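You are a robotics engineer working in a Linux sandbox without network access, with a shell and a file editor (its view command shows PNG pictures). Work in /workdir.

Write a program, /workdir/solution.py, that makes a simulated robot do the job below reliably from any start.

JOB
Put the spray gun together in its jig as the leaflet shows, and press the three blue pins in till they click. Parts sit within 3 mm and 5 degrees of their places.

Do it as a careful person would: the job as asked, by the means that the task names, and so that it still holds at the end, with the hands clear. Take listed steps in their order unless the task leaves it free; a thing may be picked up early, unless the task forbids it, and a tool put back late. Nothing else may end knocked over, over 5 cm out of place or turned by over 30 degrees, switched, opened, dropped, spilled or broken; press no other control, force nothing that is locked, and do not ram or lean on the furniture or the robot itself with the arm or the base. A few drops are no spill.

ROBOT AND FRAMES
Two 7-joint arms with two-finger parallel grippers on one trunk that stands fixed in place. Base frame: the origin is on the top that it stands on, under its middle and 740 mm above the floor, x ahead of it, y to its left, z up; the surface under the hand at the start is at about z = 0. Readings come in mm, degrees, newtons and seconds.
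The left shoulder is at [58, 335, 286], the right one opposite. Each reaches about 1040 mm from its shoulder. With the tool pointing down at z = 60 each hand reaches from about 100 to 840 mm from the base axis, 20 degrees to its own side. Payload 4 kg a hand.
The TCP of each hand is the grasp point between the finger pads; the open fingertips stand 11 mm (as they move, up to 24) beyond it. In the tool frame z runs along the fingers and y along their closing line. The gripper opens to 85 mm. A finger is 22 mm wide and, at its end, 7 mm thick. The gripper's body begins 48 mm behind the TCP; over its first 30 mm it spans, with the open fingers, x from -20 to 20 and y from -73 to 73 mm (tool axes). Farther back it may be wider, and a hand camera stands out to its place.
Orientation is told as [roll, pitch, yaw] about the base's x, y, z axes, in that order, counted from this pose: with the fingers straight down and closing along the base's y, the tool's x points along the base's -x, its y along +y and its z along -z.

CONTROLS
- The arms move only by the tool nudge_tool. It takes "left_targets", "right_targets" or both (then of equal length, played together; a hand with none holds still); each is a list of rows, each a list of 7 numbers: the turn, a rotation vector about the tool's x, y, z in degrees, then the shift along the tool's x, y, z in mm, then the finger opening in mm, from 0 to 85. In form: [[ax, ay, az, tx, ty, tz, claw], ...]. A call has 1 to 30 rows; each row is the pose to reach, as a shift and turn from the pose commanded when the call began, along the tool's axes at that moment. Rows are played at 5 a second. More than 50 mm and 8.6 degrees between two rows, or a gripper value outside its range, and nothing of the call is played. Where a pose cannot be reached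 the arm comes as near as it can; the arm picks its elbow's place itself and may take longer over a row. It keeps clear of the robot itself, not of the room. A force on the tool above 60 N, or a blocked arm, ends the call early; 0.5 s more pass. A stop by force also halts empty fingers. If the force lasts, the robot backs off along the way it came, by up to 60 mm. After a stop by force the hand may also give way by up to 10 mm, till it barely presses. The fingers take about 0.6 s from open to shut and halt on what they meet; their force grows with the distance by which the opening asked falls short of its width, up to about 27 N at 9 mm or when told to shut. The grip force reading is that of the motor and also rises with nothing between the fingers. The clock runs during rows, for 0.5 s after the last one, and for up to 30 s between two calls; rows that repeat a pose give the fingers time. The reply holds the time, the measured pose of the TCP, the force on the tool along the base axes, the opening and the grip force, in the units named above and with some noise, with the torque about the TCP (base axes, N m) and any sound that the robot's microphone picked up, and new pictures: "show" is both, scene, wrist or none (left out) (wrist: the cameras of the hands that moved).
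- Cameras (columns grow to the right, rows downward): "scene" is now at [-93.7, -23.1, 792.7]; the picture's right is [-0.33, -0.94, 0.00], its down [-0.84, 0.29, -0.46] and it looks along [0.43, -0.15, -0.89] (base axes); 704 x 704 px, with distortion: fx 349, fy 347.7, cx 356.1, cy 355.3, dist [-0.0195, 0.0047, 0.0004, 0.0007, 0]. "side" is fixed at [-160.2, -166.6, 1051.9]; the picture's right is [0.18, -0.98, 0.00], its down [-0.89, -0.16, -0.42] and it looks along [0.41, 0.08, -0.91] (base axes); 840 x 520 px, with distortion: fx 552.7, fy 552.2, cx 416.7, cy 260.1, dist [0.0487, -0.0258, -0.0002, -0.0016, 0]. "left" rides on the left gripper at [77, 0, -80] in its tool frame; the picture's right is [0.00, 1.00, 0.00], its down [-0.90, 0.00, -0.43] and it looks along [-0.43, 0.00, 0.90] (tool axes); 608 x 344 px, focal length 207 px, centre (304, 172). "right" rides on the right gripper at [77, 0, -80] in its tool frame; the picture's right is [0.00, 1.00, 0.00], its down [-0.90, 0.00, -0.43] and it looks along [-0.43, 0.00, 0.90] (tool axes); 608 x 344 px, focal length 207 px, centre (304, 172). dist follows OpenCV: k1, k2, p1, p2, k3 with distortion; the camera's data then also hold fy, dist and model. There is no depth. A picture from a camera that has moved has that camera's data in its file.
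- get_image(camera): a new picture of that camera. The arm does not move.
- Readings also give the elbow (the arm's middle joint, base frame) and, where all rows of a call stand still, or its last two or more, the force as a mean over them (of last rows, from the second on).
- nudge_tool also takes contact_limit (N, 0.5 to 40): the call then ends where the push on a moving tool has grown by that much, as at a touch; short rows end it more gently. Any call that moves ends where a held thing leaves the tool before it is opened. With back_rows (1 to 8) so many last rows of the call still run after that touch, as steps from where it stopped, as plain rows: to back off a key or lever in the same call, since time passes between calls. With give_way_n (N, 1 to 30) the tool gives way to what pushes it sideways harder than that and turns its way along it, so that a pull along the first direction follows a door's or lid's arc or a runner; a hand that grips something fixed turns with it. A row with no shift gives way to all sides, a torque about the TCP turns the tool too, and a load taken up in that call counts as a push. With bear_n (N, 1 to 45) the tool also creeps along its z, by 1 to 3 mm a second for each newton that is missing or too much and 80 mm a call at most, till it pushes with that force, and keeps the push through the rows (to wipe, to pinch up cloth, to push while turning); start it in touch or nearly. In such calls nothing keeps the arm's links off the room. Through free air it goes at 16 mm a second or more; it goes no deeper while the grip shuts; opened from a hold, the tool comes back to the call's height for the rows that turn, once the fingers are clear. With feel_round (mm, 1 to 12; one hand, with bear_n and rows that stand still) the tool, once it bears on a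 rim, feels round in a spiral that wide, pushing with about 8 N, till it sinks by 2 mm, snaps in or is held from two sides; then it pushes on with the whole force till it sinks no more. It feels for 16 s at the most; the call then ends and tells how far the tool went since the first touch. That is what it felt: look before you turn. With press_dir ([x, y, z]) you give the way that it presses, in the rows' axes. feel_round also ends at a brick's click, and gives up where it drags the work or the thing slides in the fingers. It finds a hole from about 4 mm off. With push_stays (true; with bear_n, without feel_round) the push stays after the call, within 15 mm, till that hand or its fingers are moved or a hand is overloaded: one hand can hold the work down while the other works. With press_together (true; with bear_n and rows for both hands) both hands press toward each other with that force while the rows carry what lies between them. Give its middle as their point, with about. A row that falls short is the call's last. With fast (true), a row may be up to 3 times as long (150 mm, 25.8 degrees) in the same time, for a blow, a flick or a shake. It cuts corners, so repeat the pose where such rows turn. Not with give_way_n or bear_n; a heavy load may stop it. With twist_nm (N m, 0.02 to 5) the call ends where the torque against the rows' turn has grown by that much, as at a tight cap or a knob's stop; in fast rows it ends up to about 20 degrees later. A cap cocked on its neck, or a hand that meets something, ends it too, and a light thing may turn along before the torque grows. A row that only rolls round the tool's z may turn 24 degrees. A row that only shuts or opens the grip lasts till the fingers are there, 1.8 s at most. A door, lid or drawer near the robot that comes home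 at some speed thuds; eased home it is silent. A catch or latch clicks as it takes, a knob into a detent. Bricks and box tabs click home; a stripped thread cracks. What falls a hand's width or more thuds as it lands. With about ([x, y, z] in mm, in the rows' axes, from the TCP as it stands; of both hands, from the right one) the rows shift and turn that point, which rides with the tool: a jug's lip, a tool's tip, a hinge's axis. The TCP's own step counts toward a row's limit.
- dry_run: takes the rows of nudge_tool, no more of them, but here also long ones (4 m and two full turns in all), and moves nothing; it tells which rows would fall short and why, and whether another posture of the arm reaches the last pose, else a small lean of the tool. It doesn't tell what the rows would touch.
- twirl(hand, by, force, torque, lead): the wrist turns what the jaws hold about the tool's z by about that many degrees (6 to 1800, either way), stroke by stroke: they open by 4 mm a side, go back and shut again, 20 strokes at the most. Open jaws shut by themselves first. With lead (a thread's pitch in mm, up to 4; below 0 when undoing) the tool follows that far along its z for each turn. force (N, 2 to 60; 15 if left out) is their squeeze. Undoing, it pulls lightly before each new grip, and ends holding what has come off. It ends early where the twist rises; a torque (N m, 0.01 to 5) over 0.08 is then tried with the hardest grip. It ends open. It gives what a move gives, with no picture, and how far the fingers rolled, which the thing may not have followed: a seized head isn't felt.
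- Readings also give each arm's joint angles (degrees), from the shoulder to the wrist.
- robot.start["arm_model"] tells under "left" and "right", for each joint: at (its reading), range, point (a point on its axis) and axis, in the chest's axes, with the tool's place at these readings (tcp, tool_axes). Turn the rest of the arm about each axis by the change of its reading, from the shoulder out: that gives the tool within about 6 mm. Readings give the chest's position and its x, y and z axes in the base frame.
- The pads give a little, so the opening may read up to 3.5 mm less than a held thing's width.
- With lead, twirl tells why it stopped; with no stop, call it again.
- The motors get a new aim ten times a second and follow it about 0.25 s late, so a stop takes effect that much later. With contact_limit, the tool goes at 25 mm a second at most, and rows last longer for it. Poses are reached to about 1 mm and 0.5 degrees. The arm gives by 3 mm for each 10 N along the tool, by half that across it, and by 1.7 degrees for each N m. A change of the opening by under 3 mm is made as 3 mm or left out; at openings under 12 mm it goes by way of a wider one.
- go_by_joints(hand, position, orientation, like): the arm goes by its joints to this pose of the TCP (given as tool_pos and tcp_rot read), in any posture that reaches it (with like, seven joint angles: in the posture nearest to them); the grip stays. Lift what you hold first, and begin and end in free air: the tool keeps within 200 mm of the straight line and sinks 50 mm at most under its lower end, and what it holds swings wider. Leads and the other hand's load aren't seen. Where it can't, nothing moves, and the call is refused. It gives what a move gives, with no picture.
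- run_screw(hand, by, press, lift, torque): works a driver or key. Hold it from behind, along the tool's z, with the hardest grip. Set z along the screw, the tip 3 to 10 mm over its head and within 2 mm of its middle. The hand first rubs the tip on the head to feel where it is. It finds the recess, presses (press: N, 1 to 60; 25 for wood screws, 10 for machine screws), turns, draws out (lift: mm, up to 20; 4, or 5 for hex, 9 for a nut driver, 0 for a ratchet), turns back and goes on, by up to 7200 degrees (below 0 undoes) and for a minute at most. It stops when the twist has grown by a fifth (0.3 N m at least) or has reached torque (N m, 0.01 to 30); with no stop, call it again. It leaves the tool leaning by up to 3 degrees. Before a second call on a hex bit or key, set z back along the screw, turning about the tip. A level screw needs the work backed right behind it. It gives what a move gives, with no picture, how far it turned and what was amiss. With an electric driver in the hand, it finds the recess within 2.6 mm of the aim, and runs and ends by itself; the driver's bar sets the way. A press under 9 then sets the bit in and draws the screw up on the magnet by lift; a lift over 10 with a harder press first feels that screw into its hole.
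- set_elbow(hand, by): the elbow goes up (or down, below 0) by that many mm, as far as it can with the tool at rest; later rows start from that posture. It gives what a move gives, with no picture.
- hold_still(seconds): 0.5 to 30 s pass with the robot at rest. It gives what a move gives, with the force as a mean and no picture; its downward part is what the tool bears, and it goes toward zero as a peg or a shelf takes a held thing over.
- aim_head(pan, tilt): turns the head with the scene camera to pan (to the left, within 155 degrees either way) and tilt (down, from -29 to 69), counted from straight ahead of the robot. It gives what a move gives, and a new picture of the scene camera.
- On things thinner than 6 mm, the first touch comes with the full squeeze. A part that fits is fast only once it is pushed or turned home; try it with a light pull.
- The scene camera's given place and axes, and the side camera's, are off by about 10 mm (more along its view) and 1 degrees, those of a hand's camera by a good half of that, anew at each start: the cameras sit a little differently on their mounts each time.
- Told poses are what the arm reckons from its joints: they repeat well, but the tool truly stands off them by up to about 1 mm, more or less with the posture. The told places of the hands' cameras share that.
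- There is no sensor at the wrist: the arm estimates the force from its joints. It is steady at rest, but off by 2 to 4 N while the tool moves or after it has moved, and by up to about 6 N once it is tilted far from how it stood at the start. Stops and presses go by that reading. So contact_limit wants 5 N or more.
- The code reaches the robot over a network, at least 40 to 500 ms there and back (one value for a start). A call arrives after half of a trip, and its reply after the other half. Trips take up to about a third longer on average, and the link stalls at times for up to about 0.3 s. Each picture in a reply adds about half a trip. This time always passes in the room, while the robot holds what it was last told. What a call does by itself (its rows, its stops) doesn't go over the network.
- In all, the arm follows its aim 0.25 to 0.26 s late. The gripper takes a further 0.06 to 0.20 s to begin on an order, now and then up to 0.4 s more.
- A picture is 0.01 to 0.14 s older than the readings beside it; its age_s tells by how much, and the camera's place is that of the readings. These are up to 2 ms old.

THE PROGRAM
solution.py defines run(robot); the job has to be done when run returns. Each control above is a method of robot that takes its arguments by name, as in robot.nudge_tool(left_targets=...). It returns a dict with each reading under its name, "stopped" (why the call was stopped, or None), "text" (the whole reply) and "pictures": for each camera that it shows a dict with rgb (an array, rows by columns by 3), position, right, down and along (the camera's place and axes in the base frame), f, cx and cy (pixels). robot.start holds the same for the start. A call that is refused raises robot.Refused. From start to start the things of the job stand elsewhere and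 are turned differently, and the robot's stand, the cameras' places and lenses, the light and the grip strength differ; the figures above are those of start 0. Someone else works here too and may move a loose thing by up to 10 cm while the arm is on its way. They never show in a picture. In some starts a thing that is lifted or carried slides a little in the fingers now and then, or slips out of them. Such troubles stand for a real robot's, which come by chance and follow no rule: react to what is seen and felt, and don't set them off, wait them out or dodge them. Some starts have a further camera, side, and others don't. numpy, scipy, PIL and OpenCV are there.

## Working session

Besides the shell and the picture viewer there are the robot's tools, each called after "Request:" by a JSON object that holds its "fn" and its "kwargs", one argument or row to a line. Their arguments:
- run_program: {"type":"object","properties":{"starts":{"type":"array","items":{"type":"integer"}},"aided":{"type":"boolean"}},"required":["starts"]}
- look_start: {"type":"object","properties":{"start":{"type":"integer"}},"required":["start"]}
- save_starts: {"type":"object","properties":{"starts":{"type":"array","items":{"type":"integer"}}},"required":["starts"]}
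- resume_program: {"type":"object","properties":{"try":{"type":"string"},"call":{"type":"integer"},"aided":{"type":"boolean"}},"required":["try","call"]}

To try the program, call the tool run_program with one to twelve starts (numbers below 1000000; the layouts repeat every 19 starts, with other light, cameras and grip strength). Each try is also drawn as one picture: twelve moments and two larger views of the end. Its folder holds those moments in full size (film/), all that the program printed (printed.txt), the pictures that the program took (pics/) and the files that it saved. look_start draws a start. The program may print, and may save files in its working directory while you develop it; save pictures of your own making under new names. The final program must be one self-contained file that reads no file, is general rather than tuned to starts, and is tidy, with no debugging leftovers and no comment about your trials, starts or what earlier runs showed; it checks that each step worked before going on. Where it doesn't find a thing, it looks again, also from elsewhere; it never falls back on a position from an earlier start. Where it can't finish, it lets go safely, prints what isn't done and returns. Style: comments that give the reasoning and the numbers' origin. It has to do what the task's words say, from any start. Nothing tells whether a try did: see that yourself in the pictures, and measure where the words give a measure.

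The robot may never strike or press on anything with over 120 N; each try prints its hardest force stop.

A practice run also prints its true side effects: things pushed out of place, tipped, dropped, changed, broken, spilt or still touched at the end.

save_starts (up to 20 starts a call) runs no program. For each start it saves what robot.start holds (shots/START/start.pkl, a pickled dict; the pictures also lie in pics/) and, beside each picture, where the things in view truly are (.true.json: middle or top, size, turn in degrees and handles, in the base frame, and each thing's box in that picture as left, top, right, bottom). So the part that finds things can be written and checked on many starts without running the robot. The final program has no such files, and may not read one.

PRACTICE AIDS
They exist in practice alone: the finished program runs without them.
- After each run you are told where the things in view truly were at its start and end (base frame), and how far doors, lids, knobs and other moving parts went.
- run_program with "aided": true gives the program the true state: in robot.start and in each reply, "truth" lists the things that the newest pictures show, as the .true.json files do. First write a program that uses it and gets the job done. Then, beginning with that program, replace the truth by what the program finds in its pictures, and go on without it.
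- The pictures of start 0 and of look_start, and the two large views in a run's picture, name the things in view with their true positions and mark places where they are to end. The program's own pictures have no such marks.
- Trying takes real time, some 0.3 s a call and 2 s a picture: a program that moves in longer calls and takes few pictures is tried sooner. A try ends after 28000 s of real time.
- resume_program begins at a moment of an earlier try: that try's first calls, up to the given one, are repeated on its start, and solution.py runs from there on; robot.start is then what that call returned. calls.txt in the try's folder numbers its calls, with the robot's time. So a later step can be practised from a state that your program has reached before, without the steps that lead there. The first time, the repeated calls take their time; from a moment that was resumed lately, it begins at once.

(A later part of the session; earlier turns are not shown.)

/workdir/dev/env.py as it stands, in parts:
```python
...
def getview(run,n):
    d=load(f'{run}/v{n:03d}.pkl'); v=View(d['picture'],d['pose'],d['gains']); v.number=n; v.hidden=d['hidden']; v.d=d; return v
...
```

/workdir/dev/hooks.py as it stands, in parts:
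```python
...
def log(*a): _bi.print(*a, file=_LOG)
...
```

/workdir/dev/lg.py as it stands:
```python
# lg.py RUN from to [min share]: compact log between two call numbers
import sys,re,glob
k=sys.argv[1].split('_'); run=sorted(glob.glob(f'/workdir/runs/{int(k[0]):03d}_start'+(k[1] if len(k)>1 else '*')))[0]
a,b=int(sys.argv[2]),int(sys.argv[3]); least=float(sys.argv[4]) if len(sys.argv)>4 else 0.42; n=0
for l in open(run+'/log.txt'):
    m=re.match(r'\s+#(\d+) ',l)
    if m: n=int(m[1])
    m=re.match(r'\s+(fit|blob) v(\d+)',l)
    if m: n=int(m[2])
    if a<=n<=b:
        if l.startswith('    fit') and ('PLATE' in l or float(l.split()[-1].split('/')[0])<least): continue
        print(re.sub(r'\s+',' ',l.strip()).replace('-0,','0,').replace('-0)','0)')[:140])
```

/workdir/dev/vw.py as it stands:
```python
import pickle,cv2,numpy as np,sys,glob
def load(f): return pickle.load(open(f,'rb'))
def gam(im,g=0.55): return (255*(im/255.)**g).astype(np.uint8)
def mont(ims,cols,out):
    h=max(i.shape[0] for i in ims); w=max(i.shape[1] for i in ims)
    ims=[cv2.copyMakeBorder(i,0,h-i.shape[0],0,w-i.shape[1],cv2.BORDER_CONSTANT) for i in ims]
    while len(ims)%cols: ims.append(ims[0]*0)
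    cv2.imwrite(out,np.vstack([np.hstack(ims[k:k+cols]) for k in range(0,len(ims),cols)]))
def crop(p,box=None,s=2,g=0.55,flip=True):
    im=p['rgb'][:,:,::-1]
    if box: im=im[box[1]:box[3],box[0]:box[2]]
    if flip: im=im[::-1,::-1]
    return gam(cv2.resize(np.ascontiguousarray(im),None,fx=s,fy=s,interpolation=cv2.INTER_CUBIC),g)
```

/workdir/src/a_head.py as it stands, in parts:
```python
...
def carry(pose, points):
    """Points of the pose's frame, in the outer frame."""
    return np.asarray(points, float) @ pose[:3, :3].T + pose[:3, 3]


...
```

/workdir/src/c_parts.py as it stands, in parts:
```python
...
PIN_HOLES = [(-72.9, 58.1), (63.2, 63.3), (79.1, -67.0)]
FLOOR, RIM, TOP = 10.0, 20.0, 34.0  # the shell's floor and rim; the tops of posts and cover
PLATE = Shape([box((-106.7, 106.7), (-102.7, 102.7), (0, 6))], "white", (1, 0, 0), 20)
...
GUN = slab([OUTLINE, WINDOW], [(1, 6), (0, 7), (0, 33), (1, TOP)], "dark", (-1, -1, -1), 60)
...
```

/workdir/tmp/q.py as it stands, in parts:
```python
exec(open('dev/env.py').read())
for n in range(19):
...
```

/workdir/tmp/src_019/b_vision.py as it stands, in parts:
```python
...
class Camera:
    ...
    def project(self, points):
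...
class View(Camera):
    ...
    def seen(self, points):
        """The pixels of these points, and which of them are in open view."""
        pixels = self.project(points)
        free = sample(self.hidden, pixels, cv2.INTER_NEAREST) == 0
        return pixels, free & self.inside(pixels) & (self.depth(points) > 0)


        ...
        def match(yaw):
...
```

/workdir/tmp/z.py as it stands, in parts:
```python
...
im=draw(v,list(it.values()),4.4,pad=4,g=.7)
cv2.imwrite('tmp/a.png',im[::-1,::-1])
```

Request:
{"fn": "run_program", "kwargs": {
  "starts": [19,20,21,22,23,24,25,26,27,28],
  "aided": true
}}

```text
start 19: the program ran to its end; ended at 561 s after 186 calls; force stops 0; side effects: none; picture: runs/020_start19/film.png
truly, at the start (base frame, mm): safety catch middle [162.0, -141.0, 10.0], turned 101.0 degrees; trigger middle [322.0, 221.0, 10.0], turned 88.0 degrees; gun valve middle [471.0, 55.0, 10.0], turned -91.0 degrees; gun cover middle [264.0, -448.0, 7.0], turned 7.0 degrees; trigger spring middle [507.0, 132.0, 25.0], turned -95.0 degrees; push pin middle [326.0, 29.0, 6.0], turned -3.0 degrees; push pin middle [101.0, 185.0, 6.0], turned 50.0 degrees; push pin middle [112.0, 47.0, 6.0], turned -118.0 degrees; pump manifold middle [440.0, 330.0, 28.0], turned -90.0 degrees; parts block middle [485.0, 134.0, 11.0], turned -95.0 degrees; gun shell middle [364.0, -199.0, 20.0], turned -90.0 degrees; leaflet middle [609.0, -291.0, 133.0], turned -85.0 degrees; plunger seal middle [340.0, 277.0, 5.0], turned -90.0 degrees; plunger seal middle [340.0, 341.0, 5.0], turned -90.0 degrees; brass ring middle [270.0, 277.0, 5.0], turned -90.0 degrees; plunger seal middle [340.0, 405.0, 5.0], turned -90.0 degrees
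truly, at the end (base frame, mm): safety catch middle [298.0, -226.0, 19.0], turned -90.0 degrees; trigger middle [355.0, -198.0, 20.0], turned -90.0 degrees; gun valve middle [350.0, -177.0, 20.0], turned -90.0 degrees; gun cover middle [365.0, -198.0, 27.0], turned -90.0 degrees; trigger spring middle [419.0, -179.0, 20.0], turned -90.0 degrees; push pin middle [423.0, -124.0, 25.0], turned 153.0 degrees; push pin middle [299.0, -277.0, 25.0], turned -59.0 degrees; push pin middle [429.0, -260.0, 25.0], turned -90.0 degrees; brass ring middle [270.0, 405.0, 5.0], turned -90.0 degrees; plunger seal middle [340.0, 405.0, 5.0], turned -90.0 degrees
#182 The spray gun is put together. [561s]

start 20: the program ran to its end; ended at 703 s after 244 calls; force stops 0; side effects: none; picture: runs/020_start20/film.png
truly, at the start (base frame, mm): safety catch middle [218.0, 65.0, 10.0], turned -68.0 degrees; trigger middle [349.0, 30.0, 10.0], turned -89.0 degrees; gun valve middle [377.0, 45.0, 10.0], turned -90.0 degrees; gun cover middle [243.0, -554.0, 7.0], turned 96.0 degrees; trigger spring middle [407.0, 121.0, 25.0], turned -92.0 degrees; push pin middle [430.0, 193.0, 6.0], turned -41.0 degrees; push pin middle [233.0, -106.0, 6.0], turned 68.0 degrees; push pin middle [173.0, 174.0, 6.0], turned -48.0 degrees; parts block middle [385.0, 122.0, 11.0], turned -92.0 degrees; pump manifold middle [440.0, 330.0, 28.0], turned -90.0 degrees; plunger seal middle [340.0, 277.0, 5.0], turned -90.0 degrees; leaflet middle [603.0, -239.0, 133.0], turned -87.0 degrees; gun shell middle [364.0, -199.0, 20.0], turned -90.0 degrees; brass ring middle [270.0, 277.0, 5.0], turned -90.0 degrees; plunger seal middle [340.0, 341.0, 5.0], turned -90.0 degrees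; brass ring middle [270.0, 341.0, 5.0], turned -90.0 degrees
truly, at the end (base frame, mm): safety catch middle [298.0, -227.0, 19.0], turned -91.0 degrees; trigger middle [354.0, -198.0, 20.0], turned -90.0 degrees; gun valve middle [349.0, -178.0, 20.0], turned -90.0 degrees; gun cover middle [364.0, -199.0, 27.0], turned -90.0 degrees; trigger spring middle [420.0, -178.0, 20.0], turned -90.0 degrees; push pin middle [298.0, -278.0, 25.0], turned -22.0 degrees; push pin middle [422.0, -125.0, 25.0], turned 119.0 degrees; push pin middle [428.0, -261.0, 25.0], turned -99.0 degrees; brass ring middle [270.0, 405.0, 5.0], turned -90.0 degrees; plunger seal middle [340.0, 405.0, 5.0], turned -90.0 degrees
#244 The spray gun is put together. [703s]

start 21: the program ran to its end; ended at 558 s after 215 calls; force stops 0; side effects: none; picture: runs/020_start21/film.png
truly, at the start (base frame, mm): safety catch middle [184.0, 5.0, 10.0], turned -108.0 degrees; trigger middle [502.0, -62.0, 10.0], turned 2.0 degrees; gun valve middle [377.0, 95.0, 10.0], turned -90.0 degrees; gun cover middle [315.0, -458.0, 7.0], turned 113.0 degrees; trigger spring middle [373.0, 127.0, 25.0], turned -109.0 degrees; push pin middle [93.0, 79.0, 6.0], turned 55.0 degrees; push pin middle [191.0, 238.0, 6.0], turned 106.0 degrees; push pin middle [168.0, -136.0, 6.0], turned 172.0 degrees; pump manifold middle [440.0, 380.0, 28.0], turned -90.0 degrees; leaflet middle [629.0, -150.0, 133.0], turned -90.0 degrees; gun shell middle [364.0, -149.0, 20.0], turned -90.0 degrees; plunger seal middle [340.0, 327.0, 5.0], turned -90.0 degrees; parts block middle [352.0, 134.0, 11.0], turned -109.0 degrees; plunger seal middle [340.0, 391.0, 5.0], turned -90.0 degrees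; brass ring middle [270.0, 327.0, 5.0], turned -90.0 degrees; plunger seal middle [340.0, 455.0, 5.0], turned -90.0 degrees
truly, at the end (base frame, mm): safety catch middle [298.0, -176.0, 19.0], turned -91.0 degrees; trigger middle [354.0, -148.0, 20.0], turned -91.0 degrees; gun valve middle [350.0, -126.0, 20.0], turned -90.0 degrees; gun cover middle [365.0, -148.0, 27.0], turned -90.0 degrees; trigger spring middle [421.0, -129.0, 20.0], turned -90.0 degrees; push pin middle [428.0, -211.0, 25.0], turned 141.0 degrees; push pin middle [298.0, -226.0, 25.0], turned -49.0 degrees; push pin middle [424.0, -75.0, 25.0], turned -92.0 degrees; ceramic plunger middle [340.0, 785.0, 20.0], turned -90.0 degrees; brass ring middle [270.0, 455.0, 5.0], turned -90.0 degrees; ceramic plunger middle [340.0, 843.0, 20.0], turned -90.0 degrees; plunger seal middle [340.0, 455.0, 5.0], turned -90.0 degrees; brass ring middle [270.0, 391.0, 5.0], turned -90.0 degrees; ceramic plunger middle [340.0, 901.0, 20.0], turned -90.0 degrees
#98 the spring doesn't seem to sit right. | #213 The spray gun is put together. [558s]

start 22: the program ran to its end; ended at 645 s after 197 calls; force stops 0; side effects: none; picture: runs/020_start22/film.png
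truly, at the start (base frame, mm): safety catch middle [226.0, -46.0, 10.0], turned -39.0 degrees; trigger middle [192.0, -191.0, 10.0], turned 160.0 degrees; gun valve middle [374.0, 78.0, 10.0], turned -92.0 degrees; gun cover middle [205.0, -502.0, 7.0], turned 14.0 degrees; trigger spring middle [359.0, 107.0, 25.0], turned -108.0 degrees; push pin middle [380.0, -59.0, 6.0], turned -135.0 degrees; push pin middle [325.0, 216.0, 6.0], turned 153.0 degrees; push pin middle [166.0, 78.0, 6.0], turned 174.0 degrees; leaflet middle [610.0, -220.0, 133.0], turned -94.0 degrees; gun shell middle [364.0, -199.0, 20.0], turned -90.0 degrees; parts block middle [338.0, 114.0, 11.0], turned -108.0 degrees; pump manifold middle [440.0, 330.0, 28.0], turned -90.0 degrees; plunger seal middle [340.0, 277.0, 5.0], turned -90.0 degrees; brass ring middle [270.0, 277.0, 5.0], turned -90.0 degrees; plunger seal middle [340.0, 341.0, 5.0], turned -90.0 degrees; brass ring middle [270.0, 341.0, 5.0], turned -90.0 degrees
truly, at the end (base frame, mm): safety catch middle [298.0, -226.0, 19.0], turned -90.0 degrees; trigger middle [354.0, -198.0, 20.0], turned -91.0 degrees; gun valve middle [349.0, -177.0, 20.0], turned -90.0 degrees; gun cover middle [364.0, -199.0, 27.0], turned -90.0 degrees; trigger spring middle [420.0, -180.0, 20.0], turned -90.0 degrees; push pin middle [423.0, -125.0, 25.0], turned 108.0 degrees; push pin middle [299.0, -277.0, 25.0], turned -80.0 degrees; push pin middle [429.0, -261.0, 25.0], turned 130.0 degrees; brass ring middle [270.0, 405.0, 5.0], turned -90.0 degrees; plunger seal middle [340.0, 405.0, 5.0], turned -90.0 degrees
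#197 The spray gun is put together. [645s]

start 23: the program ran to its end; ended at 611 s after 238 calls; force stops 0; side effects: none; picture: runs/020_start23/film.png
truly, at the start (base frame, mm): safety catch middle [122.0, 219.0, 10.0], turned 76.0 degrees; trigger middle [340.0, 43.0, 10.0], turned -77.0 degrees; gun valve middle [377.0, 95.0, 10.0], turned -90.0 degrees; gun cover middle [295.0, -458.0, 7.0], turned 172.0 degrees; trigger spring middle [414.0, 173.0, 25.0], turned -87.0 degrees; push pin middle [163.0, -131.0, 6.0], turned 63.0 degrees; push pin middle [101.0, 118.0, 6.0], turned 128.0 degrees; push pin middle [377.0, 274.0, 6.0], turned -67.0 degrees; pump manifold middle [440.0, 380.0, 28.0], turned -90.0 degrees; gun shell middle [364.0, -149.0, 20.0], turned -90.0 degrees; leaflet middle [602.0, -132.0, 133.0], turned -90.0 degrees; parts block middle [392.0, 172.0, 11.0], turned -87.0 degrees; plunger seal middle [340.0, 391.0, 5.0], turned -90.0 degrees; plunger seal middle [340.0, 327.0, 5.0], turned -90.0 degrees; plunger seal middle [340.0, 455.0, 5.0], turned -90.0 degrees; leaflet middle [629.0, 620.0, 133.0], turned -90.0 degrees
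truly, at the end (base frame, mm): safety catch middle [298.0, -176.0, 19.0], turned -91.0 degrees; trigger middle [354.0, -148.0, 20.0], turned -90.0 degrees; gun valve middle [350.0, -127.0, 20.0], turned -90.0 degrees; gun cover middle [365.0, -149.0, 27.0], turned -90.0 degrees; trigger spring middle [420.0, -128.0, 20.0], turned -90.0 degrees; push pin middle [423.0, -75.0, 25.0], turned -177.0 degrees; push pin middle [429.0, -211.0, 25.0], turned -55.0 degrees; push pin middle [299.0, -227.0, 25.0], turned 130.0 degrees; ceramic plunger middle [340.0, 785.0, 20.0], turned -90.0 degrees; brass ring middle [270.0, 455.0, 5.0], turned -90.0 degrees; ceramic plunger middle [340.0, 843.0, 20.0], turned -90.0 degrees; plunger seal middle [340.0, 455.0, 5.0], turned -90.0 degrees; brass ring middle [270.0, 391.0, 5.0], turned -90.0 degrees; ceramic plunger middle [340.0, 901.0, 20.0], turned -90.0 degrees
#20 the safety catch isn't where it was. | #162 stopped (right hand): the held thing left the tool. | #187 stopped (right hand): the held thing left the tool. | #237 The spray gun is put together. [611s]

start 24: the program ran to its end; ended at 580 s after 202 calls; force stops 0; side effects: none; picture: runs/020_start24/film.png
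truly, at the start (base frame, mm): safety catch middle [355.0, 234.0, 10.0], turned -20.0 degrees; trigger middle [109.0, -8.0, 10.0], turned -30.0 degrees; gun valve middle [327.0, 95.0, 10.0], turned -90.0 degrees; gun cover middle [286.0, -426.0, 7.0], turned -117.0 degrees; trigger spring middle [335.0, 111.0, 25.0], turned -64.0 degrees; push pin middle [230.0, 250.0, 6.0], turned 161.0 degrees; push pin middle [182.0, -33.0, 6.0], turned 121.0 degrees; push pin middle [463.0, 245.0, 6.0], turned -93.0 degrees; leaflet middle [551.0, -78.0, 133.0], turned -92.0 degrees; pump manifold middle [390.0, 380.0, 28.0], turned -90.0 degrees; gun shell middle [314.0, -149.0, 20.0], turned -90.0 degrees; plunger seal middle [290.0, 327.0, 5.0], turned -90.0 degrees; plunger seal middle [290.0, 391.0, 5.0], turned -90.0 degrees; leaflet middle [579.0, 620.0, 133.0], turned -90.0 degrees; plunger seal middle [290.0, 455.0, 5.0], turned -90.0 degrees; brass ring middle [220.0, 327.0, 5.0], turned -90.0 degrees
truly, at the end (base frame, mm): safety catch middle [248.0, -176.0, 19.0], turned -90.0 degrees; trigger middle [304.0, -148.0, 20.0], turned -90.0 degrees; gun valve middle [299.0, -127.0, 20.0], turned -90.0 degrees; gun cover middle [314.0, -148.0, 27.0], turned -90.0 degrees; trigger spring middle [370.0, -128.0, 20.0], turned -90.0 degrees; push pin middle [379.0, -210.0, 25.0], turned -78.0 degrees; push pin middle [373.0, -75.0, 25.0], turned 146.0 degrees; push pin middle [249.0, -227.0, 25.0], turned 76.0 degrees; brass ring middle [220.0, 455.0, 5.0], turned -90.0 degrees; ceramic plunger middle [290.0, 843.0, 20.0], turned -90.0 degrees; plunger seal middle [290.0, 455.0, 5.0], turned -90.0 degrees; brass ring middle [220.0, 391.0, 5.0], turned -90.0 degrees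; ceramic plunger middle [290.0, 901.0, 20.0], turned -90.0 degrees; plunger seal middle [290.0, 391.0, 5.0], turned -90.0 degrees
#82 the valve slipped out of the fingers. | #201 The spray gun is put together. [580s]

start 25: the program ran to its end; ended at 673 s after 212 calls; force stops 0; side effects: none; picture: runs/020_start25/film.png
truly, at the start (base frame, mm): safety catch middle [218.0, 24.0, 10.0], turned 117.0 degrees; trigger middle [355.0, 134.0, 10.0], turned -91.0 degrees; gun valve middle [400.0, 165.0, 10.0], turned -89.0 degrees; gun cover middle [307.0, -383.0, 7.0], turned 136.0 degrees; trigger spring middle [329.0, 222.0, 25.0], turned -90.0 degrees; push pin middle [177.0, 294.0, 6.0], turned 2.0 degrees; push pin middle [493.0, 3.0, 6.0], turned -97.0 degrees; push pin middle [145.0, 79.0, 6.0], turned -104.0 degrees; leaflet middle [621.0, -91.0, 133.0], turned -92.0 degrees; gun shell middle [364.0, -99.0, 20.0], turned -90.0 degrees; pump manifold middle [440.0, 430.0, 28.0], turned -90.0 degrees; parts block middle [307.0, 222.0, 11.0], turned -90.0 degrees; plunger seal middle [340.0, 377.0, 5.0], turned -90.0 degrees; plunger seal middle [340.0, 441.0, 5.0], turned -90.0 degrees; brass ring middle [270.0, 377.0, 5.0], turned -90.0 degrees; brass ring middle [270.0, 441.0, 5.0], turned -90.0 degrees
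truly, at the end (base frame, mm): safety catch middle [298.0, -126.0, 19.0], turned -90.0 degrees; trigger middle [355.0, -98.0, 20.0], turned -90.0 degrees; gun valve middle [350.0, -77.0, 20.0], turned -90.0 degrees; gun cover middle [365.0, -98.0, 27.0], turned -90.0 degrees; trigger spring middle [420.0, -79.0, 20.0], turned -90.0 degrees; push pin middle [298.0, -177.0, 25.0], turned -60.0 degrees; push pin middle [423.0, -25.0, 25.0], turned 83.0 degrees; push pin middle [428.0, -161.0, 25.0], turned 97.0 degrees; brass ring middle [270.0, 505.0, 5.0], turned -90.0 degrees; plunger seal middle [340.0, 505.0, 5.0], turned -90.0 degrees; brass ring middle [270.0, 441.0, 5.0], turned -90.0 degrees; plunger seal middle [340.0, 441.0, 5.0], turned -90.0 degrees; brass ring middle [270.0, 377.0, 5.0], turned -90.0 degrees
#212 The spray gun is put together. [672s]

start 26: the program ran to its end; ended at 544 s after 197 calls; force stops 0; side effects: none; picture: runs/020_start26/film.png
truly, at the start (base frame, mm): safety catch middle [209.0, 172.0, 10.0], turned 1.0 degrees; trigger middle [235.0, -25.0, 10.0], turned -89.0 degrees; gun valve middle [377.0, 45.0, 10.0], turned -90.0 degrees; gun cover middle [353.0, -504.0, 7.0], turned -29.0 degrees; trigger spring middle [387.0, 125.0, 25.0], turned -90.0 degrees; push pin middle [512.0, 209.0, 6.0], turned 88.0 degrees; push pin middle [232.0, 24.0, 6.0], turned 155.0 degrees; push pin middle [530.0, 57.0, 6.0], turned -89.0 degrees; leaflet middle [596.0, -184.0, 133.0], turned -89.0 degrees; gun shell middle [364.0, -199.0, 20.0], turned -90.0 degrees; pump manifold middle [440.0, 330.0, 28.0], turned -90.0 degrees; parts block middle [365.0, 125.0, 11.0], turned -90.0 degrees; plunger seal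 middle [340.0, 277.0, 5.0], turned -90.0 degrees; plunger seal middle [340.0, 341.0, 5.0], turned -90.0 degrees; brass ring middle [270.0, 277.0, 5.0], turned -90.0 degrees; brass ring middle [270.0, 341.0, 5.0], turned -90.0 degrees
truly, at the end (base frame, mm): safety catch middle [298.0, -225.0, 19.0], turned -90.0 degrees; trigger middle [354.0, -198.0, 20.0], turned -91.0 degrees; gun valve middle [349.0, -176.0, 20.0], turned -90.0 degrees; gun cover middle [364.0, -198.0, 27.0], turned -90.0 degrees; trigger spring middle [419.0, -178.0, 20.0], turned -90.0 degrees; push pin middle [298.0, -276.0, 25.0], turned 130.0 degrees; push pin middle [423.0, -125.0, 25.0], turned 155.0 degrees; push pin middle [428.0, -261.0, 25.0], turned 129.0 degrees; ceramic plunger middle [340.0, 735.0, 20.0], turned -90.0 degrees; ceramic plunger middle [340.0, 793.0, 20.0], turned -90.0 degrees; ceramic plunger middle [340.0, 851.0, 20.0], turned -90.0 degrees; brass ring middle [270.0, 405.0, 5.0], turned -90.0 degrees; plunger seal middle [340.0, 405.0, 5.0], turned -90.0 degrees
#98 the pin 1 isn't where it was. | #197 The spray gun is put together. [544s]

start 27: the program ran to its end; ended at 652 s after 239 calls; force stops 0; side effects: none; picture: runs/020_start27/film.png
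truly, at the start (base frame, mm): safety catch middle [105.0, 0.0, 10.0], turned -144.0 degrees; trigger middle [263.0, 24.0, 10.0], turned 89.0 degrees; gun valve middle [392.0, 163.0, 10.0], turned -98.0 degrees; gun cover middle [320.0, -436.0, 7.0], turned 40.0 degrees; trigger spring middle [402.0, 184.0, 25.0], turned -65.0 degrees; push pin middle [252.0, 331.0, 6.0], turned -65.0 degrees; push pin middle [156.0, -71.0, 6.0], turned -34.0 degrees; push pin middle [191.0, 86.0, 6.0], turned -107.0 degrees; leaflet middle [629.0, -100.0, 133.0], turned -90.0 degrees; pump manifold middle [440.0, 430.0, 28.0], turned -90.0 degrees; gun shell middle [364.0, -99.0, 20.0], turned -90.0 degrees; parts block middle [382.0, 175.0, 11.0], turned -65.0 degrees; plunger seal middle [340.0, 377.0, 5.0], turned -90.0 degrees; plunger seal middle [340.0, 441.0, 5.0], turned -90.0 degrees; brass ring middle [270.0, 377.0, 5.0], turned -90.0 degrees; brass ring middle [270.0, 441.0, 5.0], turned -90.0 degrees
truly, at the end (base frame, mm): safety catch middle [298.0, -126.0, 19.0], turned -90.0 degrees; trigger middle [354.0, -98.0, 20.0], turned -91.0 degrees; gun valve middle [349.0, -78.0, 20.0], turned -90.0 degrees; gun cover middle [364.0, -99.0, 27.0], turned -90.0 degrees; trigger spring middle [420.0, -79.0, 20.0], turned -90.0 degrees; push pin middle [298.0, -178.0, 25.0], turned -86.0 degrees; push pin middle [423.0, -25.0, 25.0], turned -77.0 degrees; push pin middle [428.0, -161.0, 25.0], turned 141.0 degrees; brass ring middle [270.0, 505.0, 5.0], turned -90.0 degrees; plunger seal middle [340.0, 505.0, 5.0], turned -90.0 degrees; brass ring middle [270.0, 441.0, 5.0], turned -90.0 degrees; ceramic plunger middle [340.0, 835.0, 20.0], turned -90.0 degrees;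 plunger seal middle [340.0, 441.0, 5.0], turned -90.0 degrees; brass ring middle [270.0, 377.0, 5.0], turned -90.0 degrees; ceramic plunger middle [340.0, 893.0, 20.0], turned -90.0 degrees
#144 the pin 1 doesn't go down to its place. | #238 The spray gun is put together. [652s]

start 28: the program ran to its end; ended at 804 s after 273 calls; force stops 0; side effects: none; picture: runs/020_start28/film.png
truly, at the start (base frame, mm): safety catch middle [146.0, -152.0, 10.0], turned 37.0 degrees; trigger middle [296.0, -15.0, 10.0], turned -97.0 degrees; gun valve middle [377.0, -5.0, 10.0], turned -90.0 degrees; gun cover middle [228.0, -461.0, 7.0], turned 86.0 degrees; trigger spring middle [370.0, 94.0, 25.0], turned -81.0 degrees; push pin middle [173.0, -51.0, 6.0], turned 41.0 degrees; push pin middle [140.0, 121.0, 6.0], turned 151.0 degrees; push pin middle [211.0, -177.0, 6.0], turned 175.0 degrees; leaflet middle [605.0, -297.0, 133.0], turned -87.0 degrees; gun shell middle [364.0, -249.0, 20.0], turned -90.0 degrees; parts block middle [348.0, 90.0, 11.0], turned -81.0 degrees; pump manifold middle [440.0, 280.0, 28.0], turned -90.0 degrees; plunger seal middle [340.0, 227.0, 5.0], turned -90.0 degrees; brass ring middle [270.0, 227.0, 5.0], turned -90.0 degrees; plunger seal middle [340.0, 291.0, 5.0], turned -90.0 degrees; brass ring middle [270.0, 291.0, 5.0], turned -90.0 degrees
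truly, at the end (base frame, mm): safety catch middle [298.0, -276.0, 19.0], turned -90.0 degrees; trigger middle [354.0, -248.0, 20.0], turned -90.0 degrees; gun valve middle [349.0, -227.0, 20.0], turned -90.0 degrees; gun cover middle [364.0, -249.0, 27.0], turned -90.0 degrees; trigger spring middle [420.0, -227.0, 20.0], turned -90.0 degrees; push pin middle [428.0, -311.0, 26.0], turned 128.0 degrees; push pin middle [299.0, -327.0, 26.0], turned 67.0 degrees; push pin middle [423.0, -175.0, 25.0], turned -88.0 degrees
#50 the trigger slipped out of the fingers. | #137 the valve slipped out of the fingers. | #156 the cover isn't where it was. | #165 the cover slipped out of the fingers. | #273 The spray gun is put together. [804s]
```

```bash
cd /workdir; python3 dev/lg.py 20_21 88 104 0.4 | cut -c1-130; echo; python3 dev/lg.py 20_27 122 160 0.4 | cut -c1-140
```

```text
blob v88 (373.2,128.1,25.5|[ -0. -0. -108.8]) moved [ 0.6 -0.3] 0.53 coiled 0.70
#89 240s r nu (373.2,128.2,46.7|251,0,0) gap 18.3 F[-1, 0, 1]
#90 241s r nu (373.4,128.1,47.3|251,0,0) gap 10.9 F[-1, 0, 2]
#91 243s r nu (372.7,127.9,74.3|251,0,0) gap 10.9 F[-1, 0, 0] off[-1.7 0.9 0.5]
TRUTH trigger spring [373, 126, 52, -109, 0]
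#92 245s r go (344.8,-85.4,74.6|267,0,0) q[26,32,-19,117,18,34,29] off[-1.5 0.4 -0.2]
TRUTH trigger spring [345, -87, 53, -93, 0]
#93 247s r go (420.2,-128.5,74.7|270,0,0) q[16,35,-18,111,17,37,45] off[-1.5 -0.1 -0.1]
TRUTH trigger spring [420, -130, 53, -90, 0]
#95 251s r nu (420.3,-128.5,42.4|270,0,0) gap 10.5 F[1, 0, 1] off[-1.5 -0.2 0.6]
TRUTH trigger spring [420, -130, 20, -90, 0]
lower spring short 0.1
#96 252s r nu (420.3,-128.6,42.4|270,0,0) gap 16.8 F[1, 0, 1] off[-1.4 -0.2 0.6]
#97 254s r nu (419.6,-128.6,87.0|270,0,0) gap 85.0 F[0, 0, 1]
blob v98 (420.1,-132.9,19.9|[ -0. -0. -91.2]) moved [ 0.2 -5. ] 0.72 coiled 0.78
sits spring False
Setback: the spring doesn't seem to sit right.
===== spring at call 98
#99 259s r go (419.9,-162.2,76.3|-90,0,25) q[-19,38,-34,121,-11,23,92]
blob v100 (422.0,-128.5,19.8|[ -0. -0. -93.]) moved [ 2.2 -0.1] 0.78 coiled 0.33
sits spring True
===== valve at call 100
options (460.7,28.1,9.5|[ -0. -0. -90.]) 120 rD0:0.8 lD0:4.9 rF1:14.0 rF6:14.0
#101 266s r go (377.6,55.2,155.6|-90,0,25) q[12,32,-38,108,2,28,46]
fit v102 BRASS [-3.7 1.6 -0. 0. 0. -1.5] 0.76/41
fit v102 BRASS [-3.6 3. 2.5 -0.8 2.4 -2.1] 0.79/42
options (459.9,34.8,9.5|[ -0. 0. -90.]) 0 rD0:0.8 lD0:4.9 rF1:13.8 rF6:13.8
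#103 271s r go (414.7,29.7,75.4|190,0,0) q[54,42,14,93,-13,47,-25]
fit v104 BRASS [ 0.3 0.2 0.1 0. -0. 0.3] 0.77/120
fit v102 BRASS+BRASS [0.3 0.1 0.1 0.3 0.2 0.2] 0.88/40 0.76/121
fit v102 BRASS+BRASS [ 0.1 0.5 -11.7 0.1 0. 0.3] 0.81/37 0.77/105
fit v102 BRASS+BRASS [ 0.3 -0.3 12. 0.8 0.5 0.2] 0.83/47 0.70/128

#122 336s r go (300.5,-34.3,83.0|23,0,-15) q[103,40,66,131,-67,33,-145] off[0.2 0.2 0.4]
TRUTH push pin [310, -30, 55, -146, 15]
#123 338s r go (404.9,-25.6,84.8|10,0,-30) q[96,45,60,128,-90,18,-137] off[-0.1 0.5 0. ]
TRUTH push pin [422, -22, 61, -159, 1]
fit v124 PIN [ 0.5 0. 0.3 -0. -0.3 -0. ] 0.77/26
#125 342s r nu (407.3,-28.2,65.7|10,0,-30) gap 11.5 F[-4, 0, 13] off[0.4 0. 0.3]
TRUTH push pin [424, -25, 41, -159, 2]
lower pin 1 short 4.5
#126 344s r nu (407.8,-28.8,80.9|10,0,-30) gap 11.5 F[0, 1, 1] off[-0.6 -0.3 -0.3]
TRUTH push pin [425, -26, 57, -159, 2]
fit v127 PIN [ 0. -0. 0. 0. 0.1 -0. ] 0.77/26
#128 348s r nu (409.2,-28.2,66.0|10,0,-30) gap 11.5 F[-3, 2, 12] off[-0.1 0.1 -0.3]
TRUTH push pin [426, -25, 42, -159, 4]
lower pin 1 short 4.5
#129 349s r nu (410.0,-28.5,81.3|10,0,-30) gap 11.5 F[1, 1, 0] off[ 0.7 -0.4 -0.6]
TRUTH push pin [426, -26, 57, -159, 5]
fit v130 PIN [-0.1 -0. -0.1 0. 0.7 -0. ] 0.69/26
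#131 353s r nu (405.8,-29.4,66.5|10,0,-31) gap 11.5 F[-1, 1, 12] off[ 0.9 -0.4 -1. ]
TRUTH push pin [422, -27, 43, -160, 7]
lower pin 1 short 5.1
#132 355s r nu (404.8,-30.1,79.1|10,0,-31) gap 11.5 F[0, 0, 2] off[ 0.9 -0.6 -0.6]
TRUTH gun valve [348, -78, 20, -90, 0]
TRUTH push pin [421, -28, 55, -160, 8]
fit v133 PIN [ 0. -0. -0.1 0. 1.3 -0. ] 0.78/27
#134 358s r nu (405.5,-25.9,66.1|10,0,-32) gap 11.5 F[0, 0, 10] off[ 0.5 -0.1 -1.1]
TRUTH push pin [422, -23, 43, -159, 9]
lower pin 1 short 4.8
#135 360s r nu (404.4,-25.9,79.7|10,0,-31) gap 11.5 F[0, 1, 0] off[ 0.8 0.1 -1.9]
TRUTH push pin [420, -23, 57, -159, 10]
fit v136 PIN [-0.1 -0. -0.1 0. 0.5 -0. ] 0.84/25
#137 363s r nu (406.2,-31.3,66.2|10,0,-33) gap 11.5 F[-3, 1, 11] off[ 1.7 -0.5 -1.3]
TRUTH push pin [422, -29, 43, -159, 11]
lower pin 1 short 5.4
#138 365s r nu (405.3,-31.5,79.9|10,0,-32) gap 11.5 F[-2, 0, 1] off[ 1.3 -0.2 -1.6]
TRUTH push pin [421, -29, 57, -159, 11]
fit v139 PIN [ 0.1 0. -0. -0. 0.8 0. ] 0.73/26
#140 368s r nu (409.3,-28.3,63.9|10,0,-33) gap 11.5 F[-2, 0, 10] off[ 1.3 0.5 -1.5]
TRUTH push pin [425, -25, 41, -159, 11]
lower pin 1 short 2.9
#141 370s r nu (409.9,-28.7,81.6|10,0,-33) gap 11.5 F[-2, 1, 0] off[ 0.8 -0.1 -1.6]
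TRUTH push pin [426, -26, 59, -159, 10]
fit v142 PIN [-0.1 -0. -0.1 0. 0.1 0. ] 0.62/26
#143 374s r nu (403.5,-29.1,67.8|9,0,-34) gap 11.5 F[2, 0, 15] off[ 1.8 0.6 -3.9]
TRUTH push pin [418, -26, 47, -159, 20]
lower pin 1 short 7.1
#144 375s r nu (400.1,-29.8,77.3|9,0,-33) gap 11.5 F[-2, 0, 1] off[ 1.3 0.3 -3.3]
TRUTH push pin [415, -27, 56, -158, 22]
Setback: the pin 1 doesn't go down to its place.
#145 381s r go (406.5,-127.3,125.7|95,-3,-8) q[65,32,56,118,-47,49,-66] off[ 2.8 -0.4 -3.4]
TRUTH push pin [408, -124, 100, -72, 47]
#146 389s r go (414.9,-244.5,122.8|197,-41,1) q[-5,38,14,110,-45,69,66] off[ 1.1 0.6 -3.6]
TRUTH push pin [409, -229, 103, -17, 64]
#147 394s r go (420.6,-323.6,71.3|-90,0,57) q[-52,57,-25,107,-30,57,147] off[ 1.3 -0.5 -2.9]
TRUTH push pin [420, -302, 56, -118, 112]
#148 397s r nu (419.9,-323.2,25.1|-90,0,57) gap 11.5 F[-2, 2, 2] off[ 1.2 0.2 -3.4]
TRUTH push pin [420, -302, 10, -118, 112]
lower pin 1 short 0.8
#149 399s r nu (419.9,-323.3,24.0|-90,0,57) gap 17.6 F[-1, 1, -1] off[2.3 0.2 5.5]
TRUTH push pin [420, -294, 5, 134, 78]
#150 402s r nu (419.8,-339.0,61.1|270,0,57) gap 84.8 F[0, 2, 0]
===== pin 1 at call 150
options (420.0,-313.4,5.8|[ 0. 0. 90.]) 120 rD0:2.8 rD1:4.0 rF2:13.5 rF3:13.5
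#151 404s r go (420.2,-335.0,63.7|-90,0,25) q[-21,36,-1,118,-36,41,142]
fit v152 PIN [-0.1 -0.3 -0. -1.3 -0.5] 0.94/33
fit v152 PIN [-0.2 0.1 -0. 0. 0. 0.5] 0.89/18
options (419.0,-306.9,6.5|[-3.9 3.9 88.6]) 0 rD0:2.9 rD1:3.6 rF2:13.5 rF3:13.5
#153 408s r go (307.2,-373.0,93.2|269,0,55) q[-70,51,-28,118,-19,57,150]
#155 410s r go (418.5,-330.3,61.0|269,0,55) q[-53,57,-26,108,-29,54,146]
fit v154 PIN+PIN [ 0.4 -0.5 0.7 0.8 1.7] 0.83/24 0.90/30
fit v156 PIN [ 0.2 -0.9 -0. 0.4 0. ] 0.97/30
#157 416s r nu (418.7,-313.8,26.0|269,0,49) gap 26.3 F[-1, 2, 0]
#158 417s r nu (418.7,-313.8,26.1|269,0,49) gap 11.5 F[-1, 2, 0]
TRUTH push pin [419, -294, 6, 144, 80]
#159 419s r nu (418.8,-314.0,73.9|269,0,49) gap 11.5 F[-1, 2, 1] off[ 1.1 -0.2 -0.8]
TRUTH push pin [419, -294, 54, 144, 80]
#160 422s r go (419.8,-239.9,76.9|219,-36,23) q[-7,43,15,116,-56,63,105] off[ 0.9 0.4 -0.5]
TRUTH push pin [416, -222, 55, 19, 65]
```

```bash
cd /workdir; for p in "safety catch" trigger spring valve cover "pin ."; do echo -n "$p: "; grep -h "lower $p short" runs/0{15,19,20}_*/log.txt | awk '{print $NF}' | sort -n | awk '{c[int($1+100.5)-100]++} END{for(k=-3;k<30;k++) if(c[k]) printf "%d:%d ",k,c[k]; print ""}'; done; grep -c "lower pin . short \([2-9]\|1[0-9]\)" runs/0{15,19,20}_*/log.txt | grep -v ":0"; sed -n '/#121 /,/#126 /p' runs/020_start27/log.txt | cut -c1-170
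```

```text
safety catch: -1:2 0:19 1:7 2:1 
trigger: -1:1 0:6 1:9 2:9 3:2 9:1 
spring: -1:1 0:17 1:1 4:1 
valve: 0:4 1:12 2:2 
cover: 0:14 1:6 2:2 3:1 
pin .: -1:3 0:36 1:45 3:1 4:3 5:7 6:3 7:4 
runs/015_start17/log.txt:2
runs/015_start3/log.txt:2
runs/020_start19/log.txt:1
runs/020_start20/log.txt:3
runs/020_start23/log.txt:1
runs/020_start26/log.txt:2
runs/020_start27/log.txt:7
  #121 335s r go (245.0,-43.2,80.8|37,0,0) q[102,40,65,126,-52,49,-145] off[ 0.8 -0.3  0.5]  
      TRUTH push pin [247, -42, 51, -131, 29]
  #122 336s r go (300.5,-34.3,83.0|23,0,-15) q[103,40,66,131,-67,33,-145] off[0.2 0.2 0.4]  
      TRUTH push pin [310, -30, 55, -146, 15]
  #123 338s r go (404.9,-25.6,84.8|10,0,-30) q[96,45,60,128,-90,18,-137] off[-0.1  0.5  0. ]  
      TRUTH push pin [422, -22, 61, -159, 1]
    fit v124 PIN [ 0.5  0.   0.3 -0.  -0.3 -0. ] 0.77/26
    fit v124 PLATE [ 1.1 -0.  -0.  -0.1] 1.00/129
    fit v124 PLATE+GUN [-0.2  1.4 -0.  -0.5  0.7  0.2 -0.  -0.6] 1.00/125 0.70/490
  #125 342s r nu (407.3,-28.2,65.7|10,0,-30) gap 11.5 F[-4, 0, 13] off[0.4 0.  0.3]  
      TRUTH push pin [424, -25, 41, -159, 2]
    lower pin 1 short 4.5
  #126 344s r nu (407.8,-28.8,80.9|10,0,-30) gap 11.5 F[0, 1, 1] off[-0.6 -0.3 -0.3]  
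```

```bash
cd /workdir; cat > tmp/t1.py <<'E'
exec(open('dev/env.py').read())
import re
ims=[]
for run in sorted(glob.glob('runs/020_*')):
    L=open(run+'/log.txt').read().split('\n'); last=None; seen=set()
    for l in L:
        m=re.match(r'\s+fit v(\d+) PLATE\+GUN',l)
        if m: last=int(m[1])
        m=re.match(r'\s+lower pin (\d) short (\S+)',l)
        if m and last and m[1] not in seen:
            seen.add(m[1]); v=getview(run,last); last=None
            h=PIN_HOLES[int(m[1])-1]; c=v.project(carry(v.d['jig'],(*h,TOP+6))).astype(int)
            im=v.rgb[max(c[1]-35,0):c[1]+35,c[0]-35:c[0]+35,::-1]
            im=gam(cv2.resize(np.uint8(np.clip(im*1.5,0,255)),None,fx=3.3,fy=3.3,interpolation=cv2.INTER_CUBIC),.6)[::-1,::-1].copy()
            cv2.putText(im,f'{run[-2:]} {v.number} p{m[1]} {m[2]}',(4,16),0,.55,(0,0,255),2); ims.append(im)
mont(ims[:24],8,'tmp/a.png')
E
python3 tmp/t1.py
```

```text
(no output)
```

View /workdir/tmp/a.png

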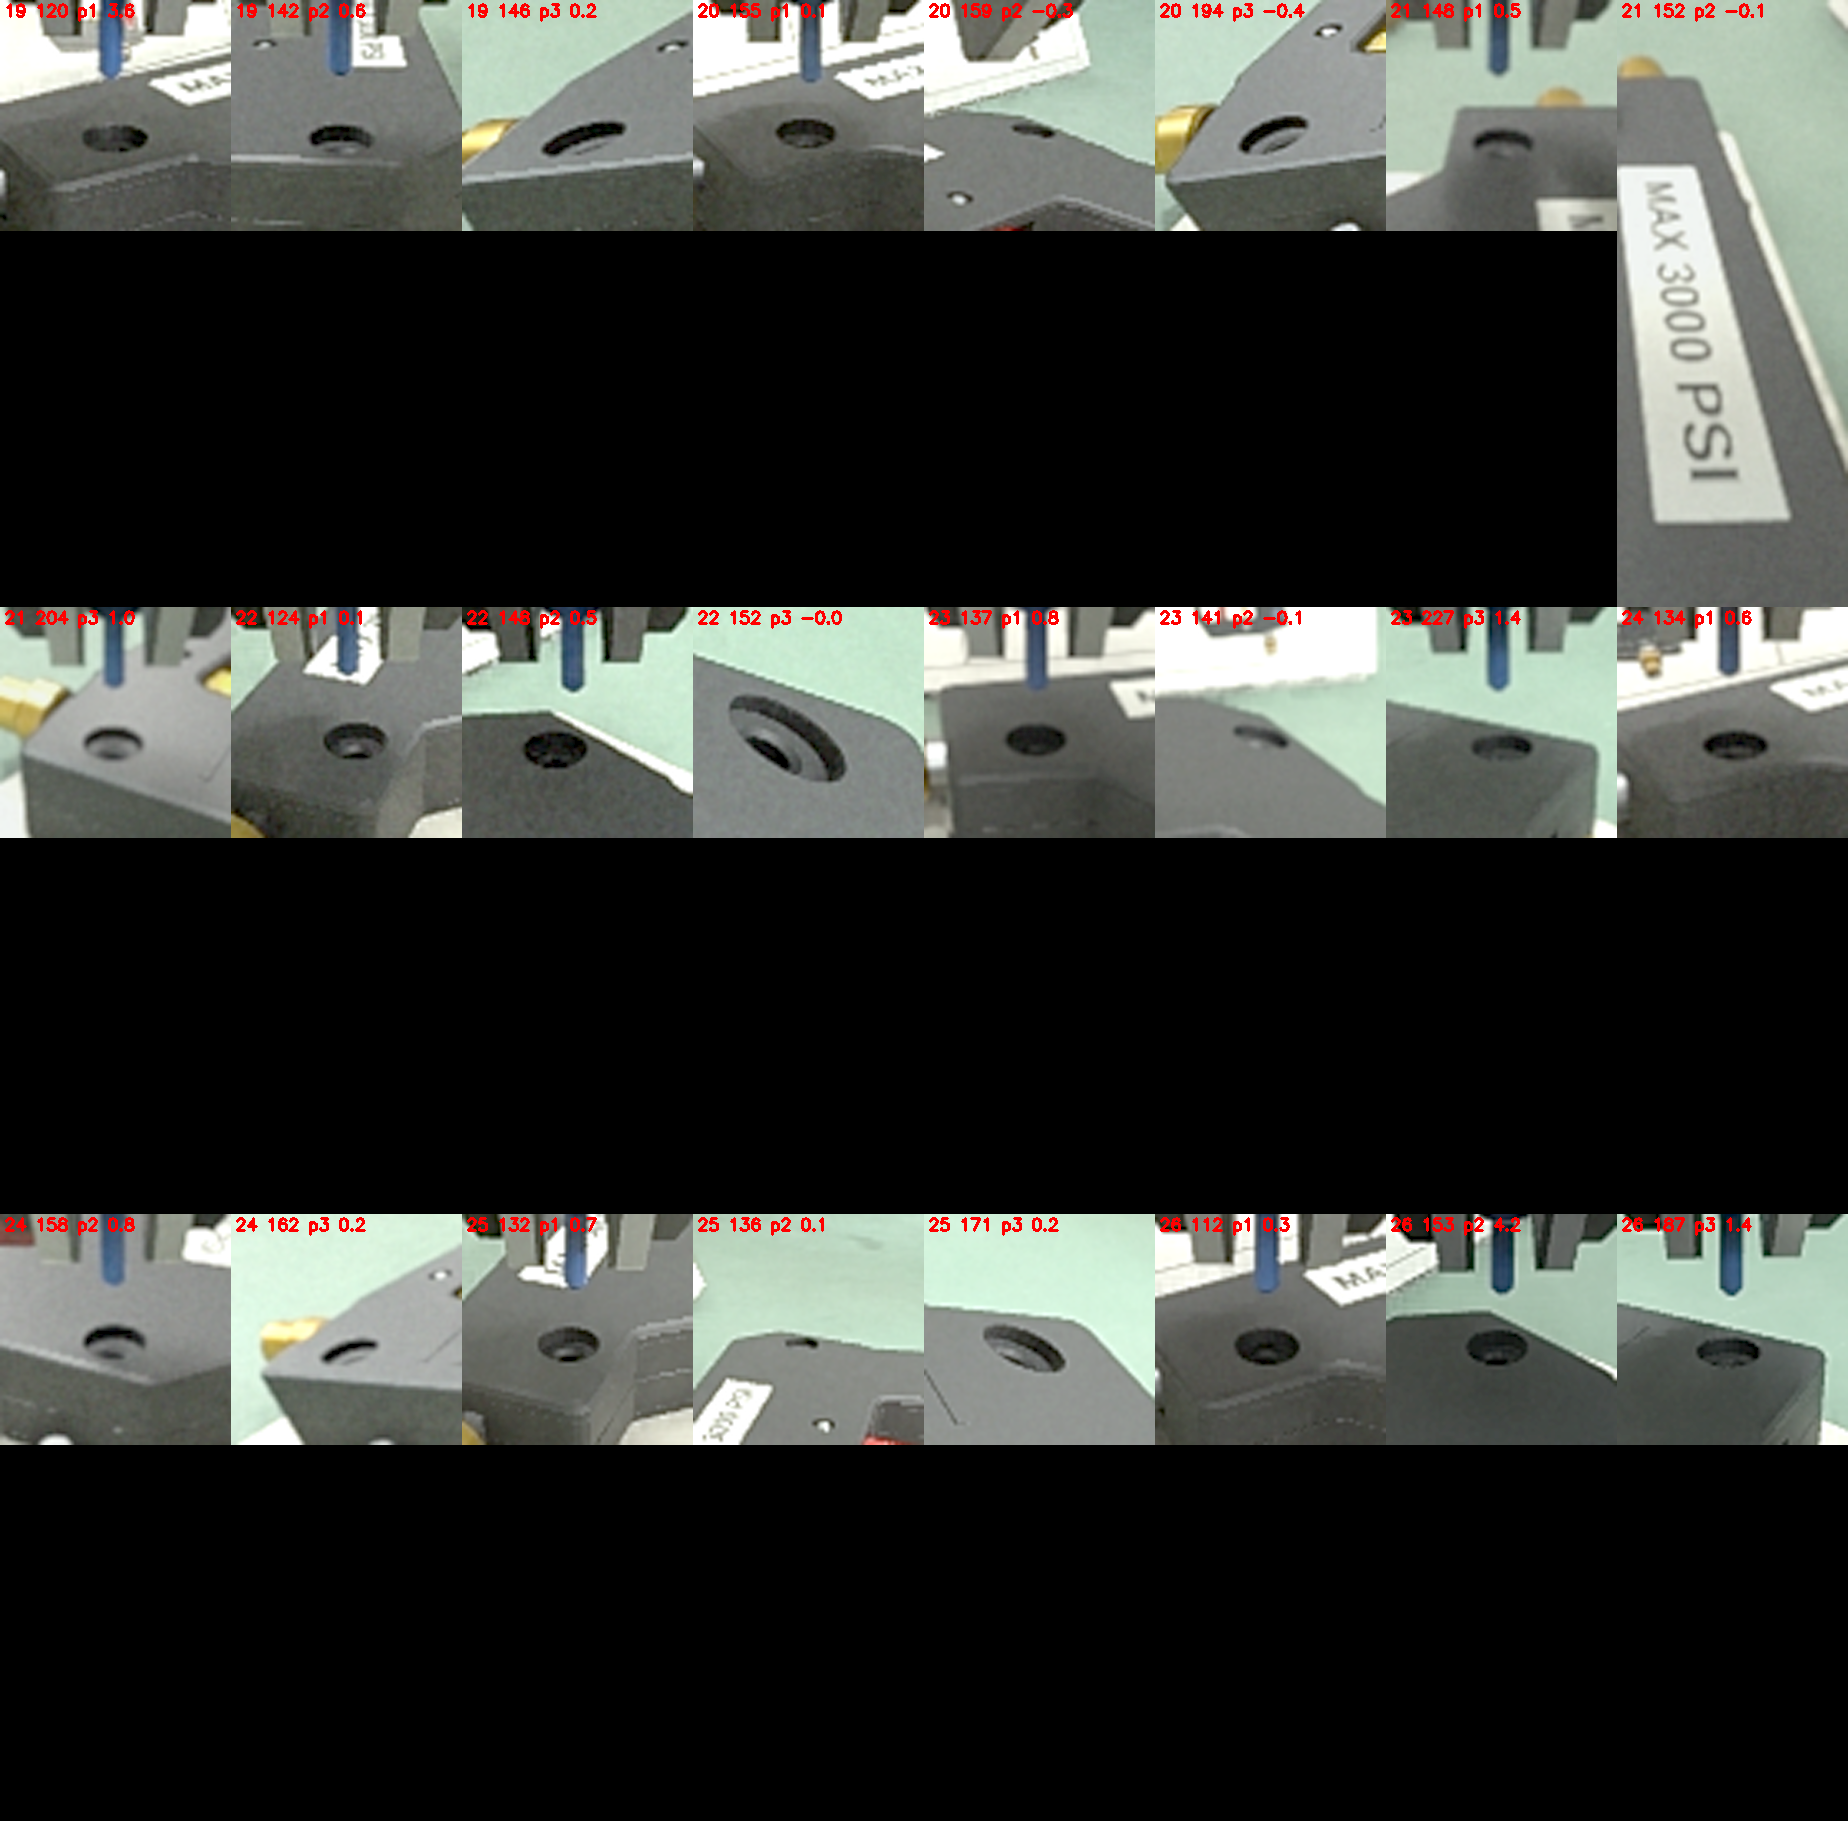

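```bash
cd /workdir; grep -n "=====" runs/020_start27/log.txt | sed -n 5,9p; ls runs/020_start27/ck*; sed -n '100,108p' runs/020_start27/calls.txt | cut -c1-100; grep -c REFUSED runs/020_start27/log.txt; grep -n "#10[2-6] " runs/020_start27/log.txt | cut -c1-80
```

```text
182:===== cover at call 81
238:===== pin 1 at call 100
349:===== pin 1 at call 150
387:===== pin 2 at call 171
449:===== pin 3 at call 206
runs/020_start27/ck100.pkl.gz
runs/020_start27/ck150.pkl.gz
runs/020_start27/ck171.pkl.gz
runs/020_start27/ck206.pkl.gz
runs/020_start27/ck41.pkl.gz
runs/020_start27/ck54.pkl.gz
runs/020_start27/ck68.pkl.gz
runs/020_start27/ck81.pkl.gz
100 282.0 s get_image
101 291.7 s go_by_joints
102 292.0 s get_image
103 295.4 s go_by_joints
104 295.5 s get_image
105 300.1 s nudge_tool
106 301.6 s nudge_tool
107 303.7 s nudge_tool
108 307.2 s go_by_joints
1
244:  #103 295s r go (143.7,-63.2,72.2|146,-0,10) q[100,26,22,133,1,27,-114]  
246:  #105 300s r nu (146.6,-64.6,27.7|147,0,10) gap 25.5 F[-1, -1, 1]  
247:  #106 302s r nu (146.6,-64.5,27.8|147,0,10) gap 12.0 F[-1, -1, 1]  
```

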